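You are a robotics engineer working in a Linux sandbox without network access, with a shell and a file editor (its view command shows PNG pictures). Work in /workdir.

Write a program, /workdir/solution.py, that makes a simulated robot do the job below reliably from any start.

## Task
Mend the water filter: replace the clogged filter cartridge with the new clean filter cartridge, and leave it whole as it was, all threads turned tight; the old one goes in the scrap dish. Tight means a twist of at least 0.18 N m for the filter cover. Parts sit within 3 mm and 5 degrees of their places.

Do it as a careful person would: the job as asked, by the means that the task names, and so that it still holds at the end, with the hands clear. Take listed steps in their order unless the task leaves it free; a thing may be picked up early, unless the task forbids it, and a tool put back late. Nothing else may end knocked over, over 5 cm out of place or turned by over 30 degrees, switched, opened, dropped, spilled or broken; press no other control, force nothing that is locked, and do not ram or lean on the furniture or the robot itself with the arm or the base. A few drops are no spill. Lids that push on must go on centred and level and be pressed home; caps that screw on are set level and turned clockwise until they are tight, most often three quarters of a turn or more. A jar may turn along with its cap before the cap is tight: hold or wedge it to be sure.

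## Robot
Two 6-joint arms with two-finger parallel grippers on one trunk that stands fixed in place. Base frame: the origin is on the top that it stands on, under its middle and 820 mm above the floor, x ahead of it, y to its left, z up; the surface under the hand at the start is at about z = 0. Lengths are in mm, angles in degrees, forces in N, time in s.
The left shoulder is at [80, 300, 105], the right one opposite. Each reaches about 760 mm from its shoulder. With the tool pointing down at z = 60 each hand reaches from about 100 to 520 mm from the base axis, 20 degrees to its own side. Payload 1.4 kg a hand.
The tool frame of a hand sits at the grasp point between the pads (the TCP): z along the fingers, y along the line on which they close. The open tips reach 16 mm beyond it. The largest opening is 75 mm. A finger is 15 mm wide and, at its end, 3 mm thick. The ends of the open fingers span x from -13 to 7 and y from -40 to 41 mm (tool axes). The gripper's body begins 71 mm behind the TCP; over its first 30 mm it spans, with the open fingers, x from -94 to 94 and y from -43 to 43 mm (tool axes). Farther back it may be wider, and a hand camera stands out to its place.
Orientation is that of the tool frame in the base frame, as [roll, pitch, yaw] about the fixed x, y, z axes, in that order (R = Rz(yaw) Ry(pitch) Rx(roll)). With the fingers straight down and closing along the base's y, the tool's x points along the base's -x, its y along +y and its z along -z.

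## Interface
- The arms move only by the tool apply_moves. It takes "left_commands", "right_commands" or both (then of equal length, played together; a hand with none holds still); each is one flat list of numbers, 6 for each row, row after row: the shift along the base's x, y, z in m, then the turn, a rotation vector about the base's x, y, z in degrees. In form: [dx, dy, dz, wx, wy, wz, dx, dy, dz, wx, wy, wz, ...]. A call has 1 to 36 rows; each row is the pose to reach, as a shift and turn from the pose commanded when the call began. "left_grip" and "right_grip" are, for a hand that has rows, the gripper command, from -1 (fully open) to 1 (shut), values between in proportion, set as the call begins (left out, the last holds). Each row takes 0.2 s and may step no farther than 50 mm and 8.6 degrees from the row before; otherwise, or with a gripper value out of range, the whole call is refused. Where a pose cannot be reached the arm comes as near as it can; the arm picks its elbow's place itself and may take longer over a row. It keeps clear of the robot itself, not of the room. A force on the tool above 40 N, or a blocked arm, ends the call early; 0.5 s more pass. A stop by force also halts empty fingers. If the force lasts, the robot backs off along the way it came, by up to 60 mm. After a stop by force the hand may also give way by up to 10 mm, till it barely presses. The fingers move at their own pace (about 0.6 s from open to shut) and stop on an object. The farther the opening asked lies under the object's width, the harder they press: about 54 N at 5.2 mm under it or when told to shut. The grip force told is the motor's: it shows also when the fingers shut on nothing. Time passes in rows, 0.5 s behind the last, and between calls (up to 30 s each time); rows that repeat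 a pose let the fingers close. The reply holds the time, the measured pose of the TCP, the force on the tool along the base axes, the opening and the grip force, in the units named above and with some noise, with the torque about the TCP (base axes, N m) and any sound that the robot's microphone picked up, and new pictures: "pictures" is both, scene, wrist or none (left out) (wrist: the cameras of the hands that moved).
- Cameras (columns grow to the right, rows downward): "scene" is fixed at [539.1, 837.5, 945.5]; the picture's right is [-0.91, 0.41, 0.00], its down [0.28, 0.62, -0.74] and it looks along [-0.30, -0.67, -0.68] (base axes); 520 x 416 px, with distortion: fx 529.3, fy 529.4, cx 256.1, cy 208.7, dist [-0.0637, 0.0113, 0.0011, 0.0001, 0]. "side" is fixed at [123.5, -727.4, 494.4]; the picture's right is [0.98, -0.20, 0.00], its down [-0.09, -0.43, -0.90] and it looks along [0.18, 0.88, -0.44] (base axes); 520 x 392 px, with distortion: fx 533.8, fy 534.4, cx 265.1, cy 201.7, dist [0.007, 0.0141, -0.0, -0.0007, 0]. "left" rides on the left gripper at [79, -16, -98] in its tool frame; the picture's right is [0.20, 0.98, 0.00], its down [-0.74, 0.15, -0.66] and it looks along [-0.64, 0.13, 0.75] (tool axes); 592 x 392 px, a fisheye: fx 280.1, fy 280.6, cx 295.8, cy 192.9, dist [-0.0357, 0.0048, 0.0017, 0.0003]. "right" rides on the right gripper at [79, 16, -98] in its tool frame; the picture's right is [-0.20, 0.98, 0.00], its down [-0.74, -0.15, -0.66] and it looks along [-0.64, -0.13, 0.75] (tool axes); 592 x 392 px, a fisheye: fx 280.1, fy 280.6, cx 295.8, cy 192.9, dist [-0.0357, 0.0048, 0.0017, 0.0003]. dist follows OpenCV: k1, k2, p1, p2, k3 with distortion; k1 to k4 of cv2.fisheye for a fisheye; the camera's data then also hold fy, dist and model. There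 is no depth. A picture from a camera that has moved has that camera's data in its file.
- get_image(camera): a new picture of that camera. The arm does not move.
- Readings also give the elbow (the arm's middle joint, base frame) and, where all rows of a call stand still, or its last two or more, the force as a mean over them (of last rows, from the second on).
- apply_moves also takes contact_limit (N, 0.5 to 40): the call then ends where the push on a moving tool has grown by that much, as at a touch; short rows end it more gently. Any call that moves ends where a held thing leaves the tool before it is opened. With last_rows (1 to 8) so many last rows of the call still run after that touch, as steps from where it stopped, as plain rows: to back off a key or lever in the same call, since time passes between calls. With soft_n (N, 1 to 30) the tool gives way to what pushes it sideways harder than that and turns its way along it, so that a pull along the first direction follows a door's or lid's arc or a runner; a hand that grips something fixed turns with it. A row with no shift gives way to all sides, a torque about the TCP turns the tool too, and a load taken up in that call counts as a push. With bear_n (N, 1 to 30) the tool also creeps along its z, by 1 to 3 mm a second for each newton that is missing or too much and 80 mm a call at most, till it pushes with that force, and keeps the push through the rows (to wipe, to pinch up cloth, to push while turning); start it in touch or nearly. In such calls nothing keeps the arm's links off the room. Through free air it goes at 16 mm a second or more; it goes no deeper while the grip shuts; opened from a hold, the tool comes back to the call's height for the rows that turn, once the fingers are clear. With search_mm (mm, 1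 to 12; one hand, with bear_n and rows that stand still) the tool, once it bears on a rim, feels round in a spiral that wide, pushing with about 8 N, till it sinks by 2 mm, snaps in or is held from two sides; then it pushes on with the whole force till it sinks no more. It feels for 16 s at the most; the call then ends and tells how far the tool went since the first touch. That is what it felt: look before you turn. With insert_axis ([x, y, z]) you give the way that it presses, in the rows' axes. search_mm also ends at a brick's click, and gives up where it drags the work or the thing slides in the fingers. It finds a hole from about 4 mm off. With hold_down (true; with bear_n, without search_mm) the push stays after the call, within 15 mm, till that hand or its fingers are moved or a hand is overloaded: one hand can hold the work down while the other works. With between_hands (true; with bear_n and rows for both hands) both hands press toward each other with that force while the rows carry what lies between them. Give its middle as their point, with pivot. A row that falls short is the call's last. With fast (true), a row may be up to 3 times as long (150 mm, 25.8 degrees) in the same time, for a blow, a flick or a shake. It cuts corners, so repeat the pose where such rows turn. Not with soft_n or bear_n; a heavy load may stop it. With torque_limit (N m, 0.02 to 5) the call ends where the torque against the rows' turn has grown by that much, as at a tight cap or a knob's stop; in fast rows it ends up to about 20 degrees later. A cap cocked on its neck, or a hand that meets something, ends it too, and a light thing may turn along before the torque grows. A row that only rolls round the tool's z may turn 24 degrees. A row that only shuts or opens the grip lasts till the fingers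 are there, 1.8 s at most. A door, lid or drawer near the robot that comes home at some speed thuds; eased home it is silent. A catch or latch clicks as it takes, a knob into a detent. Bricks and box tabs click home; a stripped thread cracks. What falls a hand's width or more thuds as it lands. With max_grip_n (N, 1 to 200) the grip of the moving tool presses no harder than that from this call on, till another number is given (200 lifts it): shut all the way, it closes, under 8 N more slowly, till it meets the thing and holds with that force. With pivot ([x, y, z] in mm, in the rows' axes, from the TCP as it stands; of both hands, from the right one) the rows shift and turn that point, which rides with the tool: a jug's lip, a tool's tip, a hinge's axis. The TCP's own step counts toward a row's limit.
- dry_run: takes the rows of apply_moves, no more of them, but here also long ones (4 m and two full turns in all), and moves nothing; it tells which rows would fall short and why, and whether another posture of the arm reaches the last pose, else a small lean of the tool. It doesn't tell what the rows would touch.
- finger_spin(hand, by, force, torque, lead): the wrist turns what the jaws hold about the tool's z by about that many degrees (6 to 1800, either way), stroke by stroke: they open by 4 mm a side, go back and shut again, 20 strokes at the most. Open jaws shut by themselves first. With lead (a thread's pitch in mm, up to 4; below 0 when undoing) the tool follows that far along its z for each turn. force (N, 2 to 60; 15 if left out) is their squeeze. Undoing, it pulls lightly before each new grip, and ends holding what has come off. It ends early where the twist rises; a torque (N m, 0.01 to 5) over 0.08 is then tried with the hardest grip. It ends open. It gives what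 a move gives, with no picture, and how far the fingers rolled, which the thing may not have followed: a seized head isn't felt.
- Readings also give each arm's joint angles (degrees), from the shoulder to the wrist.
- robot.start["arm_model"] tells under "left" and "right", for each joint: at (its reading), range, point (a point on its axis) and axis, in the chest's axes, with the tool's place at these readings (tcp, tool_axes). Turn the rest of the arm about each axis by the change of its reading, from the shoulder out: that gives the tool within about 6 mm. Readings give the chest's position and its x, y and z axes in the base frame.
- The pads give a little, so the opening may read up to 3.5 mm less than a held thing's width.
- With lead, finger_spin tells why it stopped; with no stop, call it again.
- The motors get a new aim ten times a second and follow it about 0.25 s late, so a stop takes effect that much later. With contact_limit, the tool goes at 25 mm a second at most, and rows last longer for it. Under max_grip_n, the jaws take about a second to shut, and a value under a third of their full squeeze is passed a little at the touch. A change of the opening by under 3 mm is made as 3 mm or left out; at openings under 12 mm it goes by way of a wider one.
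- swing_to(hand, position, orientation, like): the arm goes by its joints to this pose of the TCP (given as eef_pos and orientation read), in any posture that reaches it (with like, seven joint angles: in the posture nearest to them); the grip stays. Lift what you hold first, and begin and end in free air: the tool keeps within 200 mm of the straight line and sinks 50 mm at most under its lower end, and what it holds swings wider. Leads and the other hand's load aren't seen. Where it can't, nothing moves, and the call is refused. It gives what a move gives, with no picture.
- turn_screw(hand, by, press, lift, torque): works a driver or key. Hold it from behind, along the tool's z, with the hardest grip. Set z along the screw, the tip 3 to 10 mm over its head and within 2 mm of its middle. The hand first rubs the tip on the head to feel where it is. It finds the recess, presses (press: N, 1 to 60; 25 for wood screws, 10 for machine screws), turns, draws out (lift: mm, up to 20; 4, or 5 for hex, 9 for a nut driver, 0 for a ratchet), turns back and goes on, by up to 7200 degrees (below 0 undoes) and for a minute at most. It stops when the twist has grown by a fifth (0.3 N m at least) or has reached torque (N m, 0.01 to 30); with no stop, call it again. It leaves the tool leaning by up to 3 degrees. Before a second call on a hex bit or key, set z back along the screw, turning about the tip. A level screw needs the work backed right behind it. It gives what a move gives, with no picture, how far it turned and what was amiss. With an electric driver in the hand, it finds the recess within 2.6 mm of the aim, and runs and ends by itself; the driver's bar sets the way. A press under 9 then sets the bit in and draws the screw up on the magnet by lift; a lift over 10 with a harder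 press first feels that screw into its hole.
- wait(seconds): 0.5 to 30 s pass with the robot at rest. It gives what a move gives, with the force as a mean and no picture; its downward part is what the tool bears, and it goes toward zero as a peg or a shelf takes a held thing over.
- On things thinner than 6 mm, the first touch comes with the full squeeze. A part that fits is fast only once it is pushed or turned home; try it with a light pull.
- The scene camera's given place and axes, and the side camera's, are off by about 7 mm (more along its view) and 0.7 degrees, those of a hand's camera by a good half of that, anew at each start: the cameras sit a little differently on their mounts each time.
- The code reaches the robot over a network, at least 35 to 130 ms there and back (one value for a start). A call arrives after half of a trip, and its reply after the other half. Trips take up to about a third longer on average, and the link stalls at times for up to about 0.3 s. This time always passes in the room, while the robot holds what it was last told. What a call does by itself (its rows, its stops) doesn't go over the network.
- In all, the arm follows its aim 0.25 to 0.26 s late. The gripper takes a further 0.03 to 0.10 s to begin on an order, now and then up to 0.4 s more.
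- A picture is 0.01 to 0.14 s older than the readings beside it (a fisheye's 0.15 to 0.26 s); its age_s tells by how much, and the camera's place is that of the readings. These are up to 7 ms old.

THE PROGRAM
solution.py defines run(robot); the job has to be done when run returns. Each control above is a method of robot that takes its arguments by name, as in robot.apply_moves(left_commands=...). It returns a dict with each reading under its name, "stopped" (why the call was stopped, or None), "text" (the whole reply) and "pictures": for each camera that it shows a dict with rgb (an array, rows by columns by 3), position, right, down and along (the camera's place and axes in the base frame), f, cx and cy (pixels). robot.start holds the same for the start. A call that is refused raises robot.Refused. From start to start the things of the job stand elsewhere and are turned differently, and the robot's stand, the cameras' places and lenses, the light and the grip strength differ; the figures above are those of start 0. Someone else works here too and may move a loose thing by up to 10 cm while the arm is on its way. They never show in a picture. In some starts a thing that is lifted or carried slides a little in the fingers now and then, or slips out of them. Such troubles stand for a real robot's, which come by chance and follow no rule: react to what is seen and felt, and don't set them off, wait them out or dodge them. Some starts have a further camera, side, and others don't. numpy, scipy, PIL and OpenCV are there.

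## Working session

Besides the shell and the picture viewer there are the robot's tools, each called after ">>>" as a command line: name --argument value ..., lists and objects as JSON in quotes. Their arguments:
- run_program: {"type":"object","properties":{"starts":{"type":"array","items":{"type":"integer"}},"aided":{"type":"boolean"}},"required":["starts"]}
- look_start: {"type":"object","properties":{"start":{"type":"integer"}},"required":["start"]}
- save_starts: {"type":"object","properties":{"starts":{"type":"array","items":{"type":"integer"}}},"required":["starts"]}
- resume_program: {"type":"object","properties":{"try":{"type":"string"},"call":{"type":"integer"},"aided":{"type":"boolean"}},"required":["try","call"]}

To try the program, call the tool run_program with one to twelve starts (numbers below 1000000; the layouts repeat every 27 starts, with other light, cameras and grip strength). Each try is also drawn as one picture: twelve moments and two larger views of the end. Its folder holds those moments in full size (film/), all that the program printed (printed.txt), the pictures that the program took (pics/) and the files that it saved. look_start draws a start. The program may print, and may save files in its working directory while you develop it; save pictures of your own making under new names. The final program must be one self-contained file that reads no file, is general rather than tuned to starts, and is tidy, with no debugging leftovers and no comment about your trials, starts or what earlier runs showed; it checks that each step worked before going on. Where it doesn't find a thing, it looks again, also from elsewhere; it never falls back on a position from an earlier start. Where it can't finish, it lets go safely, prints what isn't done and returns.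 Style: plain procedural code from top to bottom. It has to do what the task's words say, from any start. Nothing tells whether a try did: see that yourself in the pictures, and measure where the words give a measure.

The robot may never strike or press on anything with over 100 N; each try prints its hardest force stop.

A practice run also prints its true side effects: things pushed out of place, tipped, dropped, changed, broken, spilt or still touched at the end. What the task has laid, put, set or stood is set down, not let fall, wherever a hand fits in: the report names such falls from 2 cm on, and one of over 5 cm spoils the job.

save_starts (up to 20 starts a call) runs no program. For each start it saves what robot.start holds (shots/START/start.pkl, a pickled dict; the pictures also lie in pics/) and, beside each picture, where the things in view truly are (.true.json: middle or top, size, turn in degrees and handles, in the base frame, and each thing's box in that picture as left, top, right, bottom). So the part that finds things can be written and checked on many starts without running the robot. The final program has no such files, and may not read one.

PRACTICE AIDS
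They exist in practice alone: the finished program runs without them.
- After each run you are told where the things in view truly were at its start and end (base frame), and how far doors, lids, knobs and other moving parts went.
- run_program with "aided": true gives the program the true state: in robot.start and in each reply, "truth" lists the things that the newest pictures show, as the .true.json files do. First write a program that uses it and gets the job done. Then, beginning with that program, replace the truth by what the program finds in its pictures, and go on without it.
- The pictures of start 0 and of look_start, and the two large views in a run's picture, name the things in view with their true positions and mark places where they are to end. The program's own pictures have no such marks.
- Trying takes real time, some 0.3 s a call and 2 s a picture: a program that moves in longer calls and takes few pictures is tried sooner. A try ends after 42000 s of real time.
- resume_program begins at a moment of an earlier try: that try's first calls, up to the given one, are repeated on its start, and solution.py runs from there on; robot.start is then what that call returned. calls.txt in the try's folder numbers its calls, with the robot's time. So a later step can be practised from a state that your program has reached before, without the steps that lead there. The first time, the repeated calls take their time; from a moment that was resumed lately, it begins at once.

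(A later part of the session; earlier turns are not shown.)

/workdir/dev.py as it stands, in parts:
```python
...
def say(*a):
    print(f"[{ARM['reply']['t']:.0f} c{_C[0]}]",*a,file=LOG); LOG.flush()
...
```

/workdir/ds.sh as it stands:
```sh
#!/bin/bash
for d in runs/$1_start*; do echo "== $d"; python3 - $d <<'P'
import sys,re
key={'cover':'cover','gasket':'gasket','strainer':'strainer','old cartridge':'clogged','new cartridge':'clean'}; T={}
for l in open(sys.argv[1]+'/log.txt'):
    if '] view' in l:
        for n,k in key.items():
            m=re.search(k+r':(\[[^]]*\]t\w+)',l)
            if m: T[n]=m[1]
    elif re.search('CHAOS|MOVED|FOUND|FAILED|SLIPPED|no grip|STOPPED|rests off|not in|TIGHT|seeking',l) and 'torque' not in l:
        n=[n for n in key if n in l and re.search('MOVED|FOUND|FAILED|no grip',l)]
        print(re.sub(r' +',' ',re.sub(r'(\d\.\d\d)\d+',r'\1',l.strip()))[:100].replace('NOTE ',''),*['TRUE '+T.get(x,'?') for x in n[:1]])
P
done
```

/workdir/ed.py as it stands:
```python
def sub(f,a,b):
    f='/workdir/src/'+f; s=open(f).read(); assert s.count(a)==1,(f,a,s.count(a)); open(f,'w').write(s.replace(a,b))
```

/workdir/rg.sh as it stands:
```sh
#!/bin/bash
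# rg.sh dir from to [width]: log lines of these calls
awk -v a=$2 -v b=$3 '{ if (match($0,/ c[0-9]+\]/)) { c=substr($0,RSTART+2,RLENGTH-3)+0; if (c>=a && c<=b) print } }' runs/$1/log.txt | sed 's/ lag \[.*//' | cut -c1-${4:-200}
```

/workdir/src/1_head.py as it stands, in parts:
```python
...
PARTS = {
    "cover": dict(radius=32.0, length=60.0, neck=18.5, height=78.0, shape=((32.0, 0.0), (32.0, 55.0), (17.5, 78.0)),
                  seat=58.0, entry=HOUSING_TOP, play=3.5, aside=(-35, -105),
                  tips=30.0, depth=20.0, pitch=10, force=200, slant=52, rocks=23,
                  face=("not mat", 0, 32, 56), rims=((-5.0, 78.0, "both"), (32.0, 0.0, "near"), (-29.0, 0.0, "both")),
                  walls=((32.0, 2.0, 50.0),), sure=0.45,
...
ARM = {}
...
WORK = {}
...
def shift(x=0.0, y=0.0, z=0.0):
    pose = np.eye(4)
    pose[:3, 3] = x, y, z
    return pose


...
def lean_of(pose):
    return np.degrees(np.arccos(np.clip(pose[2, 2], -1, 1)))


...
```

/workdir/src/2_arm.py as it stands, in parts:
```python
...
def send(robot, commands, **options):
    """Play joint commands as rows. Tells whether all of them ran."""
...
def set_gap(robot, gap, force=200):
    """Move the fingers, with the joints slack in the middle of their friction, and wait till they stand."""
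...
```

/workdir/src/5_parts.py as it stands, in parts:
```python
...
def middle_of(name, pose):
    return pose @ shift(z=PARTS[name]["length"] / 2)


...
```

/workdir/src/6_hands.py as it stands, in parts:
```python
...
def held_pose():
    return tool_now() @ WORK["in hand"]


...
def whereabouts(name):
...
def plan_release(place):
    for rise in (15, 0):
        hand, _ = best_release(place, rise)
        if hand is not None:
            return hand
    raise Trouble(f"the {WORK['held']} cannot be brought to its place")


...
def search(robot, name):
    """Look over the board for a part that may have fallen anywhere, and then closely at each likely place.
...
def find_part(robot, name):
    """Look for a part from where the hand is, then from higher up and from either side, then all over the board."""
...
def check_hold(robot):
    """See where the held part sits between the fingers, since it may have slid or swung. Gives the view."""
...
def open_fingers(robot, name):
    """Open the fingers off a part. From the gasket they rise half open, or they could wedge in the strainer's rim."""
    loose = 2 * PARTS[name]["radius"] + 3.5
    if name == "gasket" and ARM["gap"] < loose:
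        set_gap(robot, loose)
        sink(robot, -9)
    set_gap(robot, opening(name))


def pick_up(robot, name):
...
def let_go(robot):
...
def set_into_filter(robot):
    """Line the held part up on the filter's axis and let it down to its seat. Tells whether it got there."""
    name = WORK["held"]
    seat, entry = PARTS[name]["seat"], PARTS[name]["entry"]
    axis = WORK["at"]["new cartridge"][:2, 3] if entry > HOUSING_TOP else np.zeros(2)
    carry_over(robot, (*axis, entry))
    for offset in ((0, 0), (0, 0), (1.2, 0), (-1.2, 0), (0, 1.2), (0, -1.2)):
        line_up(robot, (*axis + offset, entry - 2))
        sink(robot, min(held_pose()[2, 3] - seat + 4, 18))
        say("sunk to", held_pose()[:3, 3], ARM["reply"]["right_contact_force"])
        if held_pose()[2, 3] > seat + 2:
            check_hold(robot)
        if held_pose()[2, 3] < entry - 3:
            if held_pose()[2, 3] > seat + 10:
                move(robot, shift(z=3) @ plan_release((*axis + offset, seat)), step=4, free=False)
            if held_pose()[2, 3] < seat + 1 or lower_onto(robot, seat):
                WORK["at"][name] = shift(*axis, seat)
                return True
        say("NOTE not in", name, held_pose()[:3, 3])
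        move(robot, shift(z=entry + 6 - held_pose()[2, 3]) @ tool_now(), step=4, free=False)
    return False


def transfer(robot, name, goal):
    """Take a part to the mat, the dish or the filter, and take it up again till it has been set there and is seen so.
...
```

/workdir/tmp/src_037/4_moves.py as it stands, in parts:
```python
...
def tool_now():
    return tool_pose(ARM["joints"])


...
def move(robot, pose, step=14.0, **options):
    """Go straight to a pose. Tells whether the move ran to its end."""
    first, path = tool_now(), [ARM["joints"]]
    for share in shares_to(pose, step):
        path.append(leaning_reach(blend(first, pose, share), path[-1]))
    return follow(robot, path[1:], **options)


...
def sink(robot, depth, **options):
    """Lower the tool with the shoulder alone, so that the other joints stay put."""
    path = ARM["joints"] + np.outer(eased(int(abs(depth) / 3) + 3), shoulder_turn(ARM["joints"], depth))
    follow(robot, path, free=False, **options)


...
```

>>> resume_program --try "038_start3002" --call 469 --aided true

```text
start 3002: the program ran to its end; ended at 2467 s after 1241 calls; force stops 0; side effects: none; picture: runs/044_start3002/film.png
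truly, at the start (base frame, mm): clean filter cartridge middle [373.0, -121.0, 50.0], turned -84.0 degrees; filter cover middle [312.0, -18.0, 88.0], turned -84.0 degrees; filter scrap top [242.0, 248.0, 16.0], turned -84.0 degrees; roller heater switch middle [426.0, 342.0, 28.0], turned to -0.0 degrees (shut 0.0, open 50.0); rechargeable cell middle [420.0, -333.0, 8.0], turned -64.0 degrees; curling wand switch middle [315.0, -343.0, 44.0], turned to -0.0 degrees (shut 0.0, open 50.0); wax heat dial middle [414.0, 190.0, 40.0], turned to 0.0 degrees (shut 0.0, open 140.0); roller heater lid middle [487.0, 424.0, 102.0], turned to -0.0 degrees (shut 0.0, open 95.0); wax warmer middle [501.0, 199.0, 38.0], turned -84.0 degrees; curling wand middle [330.0, -442.0, 18.0], turned -84.0 degrees; sprung minus contact middle [544.0, -329.0, 24.0], slid to -0.0 (shut 0.0, open 4.0); roller heater middle [488.0, 424.0, 35.0], turned -84.0 degrees; battery charger middle [557.0, -328.0, 14.0], turned -84.0 degrees; curling wand cord middle [570.0, -233.0, 49.0]; scrap dish middle [242.0, 248.0, 22.0], turned -84.0 degrees; hair dryer switch middle [312.0, 454.0, 48.0], turned to -0.0 degrees (shut 0.0, open 50.0)
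truly, at the end (base frame, mm): 
truly, parts that move: roller heater switch turns from 0 (shut) to 50 (open) degrees: -0 at the start, -0 to -0 on the way, -0 at the end; curling wand switch turns from 0 (shut) to 50 (open) degrees: -0 at the start, -0 to -0 on the way, -0 at the end; wax heat dial turns from 0 (shut) to 140 (open) degrees: 0 at the start, 0 to 0 on the way, 0 at the end; roller heater lid turns from 0 (shut) to 95 (open) degrees: -0 at the start, -0 to -0 on the way, -0 at the end; sprung minus contact slides from 0 (shut) to 4 (open) mm: -0 at the start, -0 to -0 on the way, -0 at the end; hair dryer switch turns from 0 (shut) to 50 (open) degrees: -0 at the start, -0 to -0 on the way, -0 at the end; lavender oil bottle pump slides from 0 (shut) to 14 (open) mm: -0 at the start, -0 to -0 on the way, -0 at the end; cleaner start button slides from 0 (shut) to 3 (open) mm: -0 at the start, -0 to -0 on the way, -0 at the end
```

```bash
cd /workdir; grep "CYCLE\|RESULT" runs/044_start3002/log.txt | awk '/CYCLE/{printf "%s %s %s %s %s %s %s %s %s %s", $2,$4,$5,$6,$7,$8,$9,$10,$11,""} /RESULT/{print $4}'; ./ds.sh 044; tail -15 runs/044_start3002/log.txt | cut -c1-200
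```

```text
c42] A 8 23.9 [-2.4, -2.9, 3.0] 23.9 4.3 mat
c524] B 6 23.9 [-2.3, -3.3, 3.3] 23.9 6.0 astray
c912] A 8 23.9 [-1.7, -3.0, 3.6] 23.9 7.4 filter
c966] B 6 24.4 [-2.1, -3.1, 3.5] 24.4 5.9 astray
c1147] A 8 24.6 [-1.7, -0.6, 4.3] 24.6 4.9 
== runs/044_start3002
[839 c112] MOVED gasket astray [-5.29 -3.29 95.21] 0 TRUE [311, -18, 93]t180
[937 c186] MOVED gasket mat [-54.68 74.68 12. ] 0 TRUE [250, 50, 15]t180
[1014 c235] seeking strainer [ 0. 0. 102.5] -0.39 [-7. 5. 92.] 14
[1040 c244] seeking strainer [-113. 41. 21.] 0.23 [-111. 46. 14.] 29
[1133 c285] MOVED strainer mat [-46.61 132. 12. ] 0 TRUE [252, 107, 17]t0
[1203 c340] MOVED strainer filter [-0.11 0.04 90.59] 0 TRUE [312, -18, 95]t0
[1257 c384] MOVED gasket astray [ -2.23 -0.96 103.92] 0 TRUE [310, -19, 105]t152
[1304 c423] MOVED gasket mat [-56.12 74.95 12. ] 0 TRUE [249, 50, 15]t180
[1394 c494] MOVED gasket filter [-1.08 -1.85 99.93] 0 TRUE [312, -20, 102]t180
[1491 c571] MOVED gasket mat [-56.32 73. 12. ] 0 TRUE [249, 48, 15]t180
[1602 c656] MOVED gasket astray [ -3.66 1.55 103.76] 0 TRUE [309, -18, 105]t145
[1670 c705] MOVED gasket mat [-55.03 73.2 12. ] 0 TRUE [250, 49, 15]t180
[1737 c756] MOVED gasket astray [ -2.7 1.58 102.81] 0 TRUE [309, -17, 105]t145
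[1816 c812] MOVED gasket mat [-54.46 73.17 12. ] 0 TRUE [251, 49, 15]t180
[1890 c870] MOVED gasket filter [-0.39 -1.37 99.88] 0 TRUE [312, -20, 102]t180
[2080 c1016] MOVED gasket mat [-55.76 76.62 12. ] 0 TRUE [249, 51, 15]t180
[2152 c1073] not in gasket [ -1.73 0.59 104.21]
[2209 c1111] MOVED gasket filter [ 0.23 -1.45 99.54] 0 TRUE [312, -20, 102]t180
[2332 c1196] seeking gasket [ 0. 0. 105.] -0.15 [ 11. -11. 117.] 42
[2359 c1205] seeking gasket [100. 239. 17.] -2.52 [120. 211. 30.] 46
[2386 c1214] seeking gasket [154. 299. 17.] -1.61 [163. 272. 20.] 76
[2414 c1223] seeking gasket [121. 290. 17.] -1.0 [ 80. 274. 25.] 78
[2440 c1232] seeking gasket [157. 266. 17.] -1.55 [136. 252. 30.] 57
[2467 c1241] seeking gasket [133. 242. 17.] -2.53 [115. 274. 37.] 72
[2467 c1241] FAILED gasket Trouble('the gasket is not to be found') Traceback (most recent call last TRUE [384, 249, 148]t117
[2453 c1235] view 206 by look_from tool [150.8 199.8 168.5] gap 75.0
[2461 c1237]   follow 26 free d [  6.   1.  -3.   2.  20. 117.] e [-0.25  0.13  0.92 -1.2  -0.46 -0.24] mm [ 2.3  1.  -4.5] lag [0.32 1.37 0.67 0.89 0.51 0.62]
[2461 c1238] view 207 by look_from tool [ 91.1 250.4 165.5] gap 75.0
[2467 c1240]   follow 15 free d [ -2.  -1.  -2.   3.  -9. -58.] e [-0.17 -0.22  1.21 -1.05  0.03 -0.13] mm [ 2.1 -0.4 -3.3] lag [0.32 1.41 0.74 0.97 0.52 0.6 ]
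[2467 c1241] view 208 by look_from tool [106.3 206.8 166.7] gap 75.0
[2467 c1241] BOARD False (np.int64(10), 10)
[2467 c1241] NOTE seeking gasket [133. 242.  17.] -2.53 [115. 274.  37.] 72
[2467 c1241] FAILED gasket Trouble('the gasket is not to be found') Traceback (most recent call last):
  File "solution.py", line 1553, in run
    let_go(robot); find_part(robot,'gasket'); say('RESULT',whereabouts('gasket'))
                   ~~~~~~~~~^^^^^^^^^^^^^^^^
  File "solution.py", line 1100, in find_part
    raise Trouble(f"the {name} is not to be found")
<run_path>.Trouble: the gasket is not to be found
```

```bash
cd /workdir && f() { ./rg.sh 044_start3002 $1 $2 260 | grep -v "trim" | sed 's/clogged:[^ ]* [^ ]* [^ ]*//; s/housing:.*//; s/cover:[^ ]* [^ ]* [^ ]*//; s/  */ /g' | cut -c1-190; }; f 0 55; echo; f 515 536; echo; f 1140 1160
```

```text
[706 c3] follow 5 free d [ 0. 0. -0. -0. 0. -0.] e [-0.01 0.18 -0.06 0.29 0.02 0.04] mm [-0.5 -0.8 -0.8]
[708 c6] view 0 by find_part tool [ -2.1 -2.6 137.8] gap 39.1 clean:[311, -19, 68]t0 mesh strainer:[311, -18, 95]t0 gasket:[311, -19, 102]t0 
[708 c6] spot gasket -> [-1.2 -0.5 99.7]r[ 0. -0. -0.]
[711 c8] follow 5 free d [ 0. -1. 6. -5. -0. -0.] e [0.16 0.13 0.15 0.25 0.03 0.12] mm [-1.9 -0.5 -1.4]
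[714 c10] follow 6 PRESS d [ 0. 0. 0. -0. 0. 0.] e [-0.07 0.05 0.01 0.3 -0.1 0.03] mm [-0.7 -1.1 -0.3]
[717 c12] follow 6 PRESS d [ 0. 0. 0. -0. 0. 0.] e [-0.05 -0.06 0.11 0.26 0. -0.05] mm [-0.7 -1.4 0. ]
[719 c15] view 1 by note_grip tool [ -2.7 -2.8 116.6] gap 24.4 clean:[312, -19, 68]t0 mesh strainer:[312, -19, 95]t0 gasket:[312, -20, 102]t1 
[719 c15] gripped gasket 24.4 [-1.3 -0.09 17.12] 0.1
[722 c17] follow 5 free d [-0. 1. -7. 6. -0. -0.] e [-0.1 0.07 0.14 0.09 0.08 0. ] mm [ 0.1 -1.2 -1. ]
[722 c18] view 2 by check_hold tool [ -2.1 -4.5 139.6] gap 24.4 clean:[312, -19, 68]t0 mesh strainer:[312, -20, 95]t0 gasket:[312, -20, 125]t1 
[722 c18] hold gasket [-1.53 -0.09 17.73] 0.38 [-3.26 -0.47 19.97] 0.42 2.7
[722 c18] miss [ 0.48 -1.06 11.73] 1.2903782172655518
[725 c20] follow 5 free d [ 0. -2. 5. -5. -0. 0.] e [ 0.12 0.26 -0.05 0.28 -0.01 -0.02] mm [-1.2 -0.2 -1.3]
[725 c21] view 3 by check_hold tool [ -4.5 -2.9 127.1] gap 24.4 clean:[312, -19, 68]t0 mesh strainer:[312, -20, 95]t0 gasket:[311, -21, 111]t1 
[725 c21] hold gasket [-1.51 -0.2 17.51] 0.38 [ 0.32 0.15 15.33] 0.45 4.0
[725 c21] miss [-0.37 -2.09 -2.12] 1.5827342258186006
[728 c23] follow 6 PRESS d [ 0. -1. 0. -1. -1. 0.] e [-0.05 -0.01 0.18 -0.11 0.14 0.04] mm [ 0.4 -0.6 -0.7]
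[728 c24] view 4 by check_hold tool [ -2.9 -2.7 128.5] gap 24.4 clean:[312, -19, 68]t0 mesh strainer:[312, -20, 95]t0 gasket:[311, -18, 115]t2 
[728 c24] hold gasket [-1.39 -0.09 17.6 ] 0.32 [-4.56 -0.8 21.37] 0.4 6.3
[728 c24] miss [0.13 0.99 1.47] 0.9241405795134036
[732 c26] follow 6 PRESS d [ 0. 0. 0. 0. -0. 0.] e [-0.07 -0.05 -0.05 -0.05 -0.09 -0.07] mm [0.4 0.1 0.5]
[735 c28] follow 6 PRESS d [0. 0. 0. 0. 0. 0.] e [-0.05 -0.02 0.02 0.04 -0.11 0.05] mm [-0.1 -0.2 0.1]
[735 c29] view 5 by check_hold tool [ -3.4 -2.6 130.3] gap 24.4 clean:[312, -19, 68]t0 mesh strainer:[312, -20, 95]t0 gasket:[310, -19, 115]t2 
[735 c29] hold gasket [-1.46 -0.09 17.57] 0.4 [-3.09 -0.43 19.65] 0.4 2.0
[735 c29] miss [-0.5 0.78 1.6 ] 0.6224929965310652
[738 c31] follow 6 PRESS d [0. 0. 0. 0. 0. 0.] e [-0.05 0.01 0.01 -0.03 -0.22 -0.05] mm [-0.1 0.2 -0.1]
[741 c33] follow 6 PRESS d [0. 0. 0. 0. 0. 0.] e [ 0.05 -0.01 0.06 -0.12 0.23 0.05] mm [ 0.4 0. -0.2]
[744 c35] follow 6 PRESS d [0. 0. 0. 0. 0. 0.] e [-0.09 -0.01 0.02 -0.18 -0.21 -0.09] mm [ 0.5 0.5 -0. ]
[746 c37] follow 6 PRESS d [0. 0. 0. 0. 0. 0.] e [ 0.07 0.02 -0.05 0.31 0.08 0.07] mm [-0.9 -0.6 0.2]
[749 c39] follow 6 PRESS d [ 0. 0. 0. -0. 0. 0.] e [ 0.03 0.06 -0.09 0.27 0.01 0.03] mm [-0.7 -0.5 0.1]
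[749 c40] view 6 by check_hold tool [ -3.9 -3. 129.7] gap 24.4 clean:[312, -19, 68]t0 mesh strainer:[312, -20, 95]t0 gasket:[310, -19, 115]t2 
[749 c40] hold gasket [-1.56 -0.15 17.6 ] 0.32 [-3.01 -0.46 19.45] 0.38 1.6
[749 c40] miss [-0.74 -0.02 1.6 ] 0.6435041645410731
[753 c42] follow 10 PRESS d [0. 3. 0. 0. 0. 0.] e [ 0.08 -0.79 0.21 -0.17 0.02 -0. ] mm [-0.5 0.1 4. ]
[753 c42] CYCLE A 8 23.9 [-2.4, -2.9, 3.0] 23.9 4.3
[753 c42] release [-1.67 -0.79 95.26] [-2.4, -2.9, 3.0]
[758 c46] follow 6 PRESS d [ 0. -1. 0. 0. 0. 0.] e [-0.11 0.65 -0.08 0.07 -0.05 -0.01] mm [ 0.5 -0.2 -3.7]
[764 c50] follow 5 free d [ 0. 2. -6. 5. 0. -0.] e [ 0.05 0.13 0.11 0.16 0.07 -0.05] mm [-0.7 -0.7 -1.2]
[764 c51] view 7 by find_part tool [ -4.3 -3.1 133.6] gap 30.1 clean:[312, -18, 68]t0 mesh strainer:[308, -22, 115]t2 gasket:[308, -22, 122]t2 
[764 c51] spot gasket -> None
[766 c53] follow 5 free d [-0. 1. -4. 4. -0. -0.] e [-0.08 -0.13 0.44 -0.01 -0.02 0.02] mm [-0.6 -1.4 -0.9]
[766 c54] TXT apply_moves heard: thud
[769 c55] follow 5 free d [ 0. -19. 20. -11. 0. 0.] e [ 0.02 0.18 -0.05 0.2 0.35 0.21] mm [ 0.3 -0.8 -0.8]

[1419 c515] follow 6 PRESS d [ 0. -1. 0. -1. -1. 0.] e [-0.15 0.28 0.11 0.39 -0.1 -0.02] mm [-0.6 -2. -2.1]
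[1422 c517] follow 6 PRESS d [ 0. 0. 0. -1. 0. 0.] e [-0.08 -0.08 0.05 0.68 -0.08 0.03] mm [-1.7 -2.7 0.5]
[1425 c519] follow 6 PRESS d [ 0. 0. 0. -1. 0. 0.] e [-0.01 0.08 -0.14 0.63 0.03 -0. ] mm [-1.1 -1.8 0.3]
[1425 c520] view 87 by check_hold tool [ -1.1 -5.3 132. ] gap 23.9 clean:[312, -19, 68]t0 mesh strainer:[312, -20, 95]t0 gasket:[310, -22, 118]t177 
[1425 c520] hold gasket [-3.23 -0.46 20.82] 0.28 [-4.2 -0.67 22.04] 0.35 0.6
[1425 c520] miss [-0.62 -0.08 1.16] 0.8070286529527985
[1428 c522] follow 9 PRESS d [0. 3. 0. 0. 0. 0.] e [-0.01 -1.13 0.05 0.13 0.22 -0.05] mm [-0. -1.3 6.9]
[1431 c524] CYCLE B 6 23.9 [-2.3, -3.3, 3.3] 23.9 6.0
[1431 c524] release [ -1.01 -2.3 100.88] [0.3, 0.7, 2.2]
[1436 c528] follow 6 PRESS d [ 0. -1. 0. 0. 0. 0.] e [-0.06 0.21 0.01 0.04 0.05 0.06] mm [ 0.3 -0.4 -1.3]
[1441 c532] follow 5 free d [ 0. -0. -3. 2. 0. -0.] e [ 0.03 0.57 -1.27 1.01 -0.02 0.01] mm [0. 0.5 1.9]
[1441 c533] view 88 by find_part tool [ -0.8 -5. 145.6] gap 39.1 clean:[312, -19, 68]t0 mesh strainer:[312, -20, 95]t0 gasket:[310, -23, 106]t148 
[1441 c533] spot gasket -> [ -2.2 -4.1 103.1]r[ 0. -0. -0.]
[1441 c533] RESULT astray
[1444 c535] follow 5 free d [ 0. -1. 0. -0. 0. 0.] e [-0. 0.09 0.02 0.1 -0.08 -0. ] mm [-0.4 -0.2 -0.7]

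[2248 c1141] follow 6 PRESS d [0. 0. 0. 0. 0. 0.] e [-0.01 0.05 -0.07 -0.1 -0.01 -0.01] mm [ 0.5 0.5 -0. ]
[2248 c1142] view 179 by check_hold tool [ -2.1 -3. 128.5] gap 24.6 clean:[312, -19, 68]t0 mesh strainer:[312, -19, 95]t0 gasket:[311, -17, 115]t178 
[2248 c1142] hold gasket [-1.18 0.31 16.88] 0.17 [-4.49 -0.46 20.98] 0.28 6.0
[2248 c1142] miss [-0.37 1.98 1.81] 1.706834658486456
[2251 c1144] follow 6 PRESS d [0. 0. 0. 0. 0. 0.] e [ 0.01 -0.05 0.02 -0.15 0.16 0.01] mm [0.6 0.1 0.2]
[2251 c1145] view 180 by check_hold tool [ -2.4 -3.1 129.5] gap 24.6 clean:[312, -19, 68]t0 mesh strainer:[312, -19, 95]t0 gasket:[312, -19, 115]t178 
[2251 c1145] hold gasket [-1.3 0.31 16.93] 0.17 [-4.75 -0.61 21.16] 0.35 7.8
[2251 c1145] miss [0.21 0.37 1.76] 1.037525907080026
[2255 c1147] follow 10 PRESS d [0. 3. 0. 0. 0. 0.] e [ 0.04 -0.72 -0.33 0.27 -0.1 -0.04] mm [-0.3 0.4 5.9]
[2255 c1147] CYCLE A 8 24.6 [-1.7, -0.6, 4.3] 24.6 4.9
[2255 c1147] release [-0.63 -0.17 97.09] [-1.7, -0.6, 4.3]
[2260 c1151] follow 6 PRESS d [ 0. -1. 0. 0. 0. 0.] e [ 0.02 0.17 -0.17 0.15 0.1 0.1 ] mm [ 0.1 -0. -0.3]
[2265 c1155] follow 5 free d [-0. 2. -6. 5. 0. -0.] e [-0.08 0.18 0.36 -0.05 -0.07 -0.28] mm [-0.2 -1.1 -2.6]
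[2265 c1156] view 181 by find_part tool [ -2.1 -3.6 133.4] gap 29.8 clean:[312, -19, 68]t0 mesh strainer:[310, -22, 115]t1 gasket:[310, -21, 122]t179 
[2265 c1156] spot gasket -> None
[2268 c1158] follow 5 free d [-0. 1. -4. 4. -0. -0.] e [ 0.06 -0.04 0.53 -0.19 0.09 0.07] mm [-0.8 -0.6 -1.9]
[2271 c1160] follow 5 free d [ 0. -19. 20. -10. 1. 0.] e [-0.24 -0.11 0.33 -0.11 -0.22 -0.25] mm [ 0.2 -1.2 -0.9]
```

```bash
cd /workdir && python3 - <<'E'
from ed import sub
sub('6_hands.py','''        set_gap(robot, loose)
        sink(robot, -9)
''','''        send(robot, [ARM["joints"]] * 2)
        set_gap(robot, loose)
        sink(robot, -16)
''')
sub('6_hands.py','''    """Line the held part up on the filter's axis and let it down to its seat. Tells whether it got there."""
    name = WORK["held"]
    seat, entry = PARTS[name]["seat"], PARTS[name]["entry"]
''','''    """Line the held part up on the filter's axis and let it down to its seat. Tells whether it got there.

    The gasket is hardly pressed, or the fingers would slide down it into the strainer."""
    name = WORK["held"]
    seat, entry = PARTS[name]["seat"], PARTS[name]["entry"]
    press, short = (2, 2.5) if name == "gasket" else (4, 1)
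''')
sub('6_hands.py','min(held_pose()[2, 3] - seat + 4, 18)','min(held_pose()[2, 3] - seat + press, 18)')
sub('6_hands.py','held_pose()[2, 3] < seat + 1 or lower_onto','held_pose()[2, 3] < seat + short or lower_onto')
E
cat > e11.py <<'E'
# practice only: extra gasket cycles and one off-centre drop before the cover goes on
import random, re
_rng=random.Random(int(re.search(r'start(\d+)',os.getcwd()).group(1))); _shut=shut_filter
def shut_filter(robot):
    for k in range(3):
        transfer(robot,'gasket','mat'); transfer(robot,'gasket','filter')
    try:
        pick_up(robot,'gasket'); move(robot,shift(z=24)@tool_now()); check_hold(robot); a=_rng.uniform(0,6.28); d=_rng.uniform(5,9)*np.array([np.cos(a),np.sin(a)])
        move(robot,plan_release((*d,113))); say('CHAOS drop gasket',held_pose()[:3,3])
    except Slipped: say('SLIPPED in cycle')
    let_go(robot); find_part(robot,'gasket'); say('FOUND gasket',whereabouts('gasket'),middle_of('gasket',WORK['at']['gasket'])[:3,3],round(lean_of(WORK['at']['gasket'])))
    if whereabouts('gasket')!='filter': transfer(robot,'gasket','filter')
    _shut(robot)
E
./build.sh dev.py e11.py
```

```text
(no output)
```

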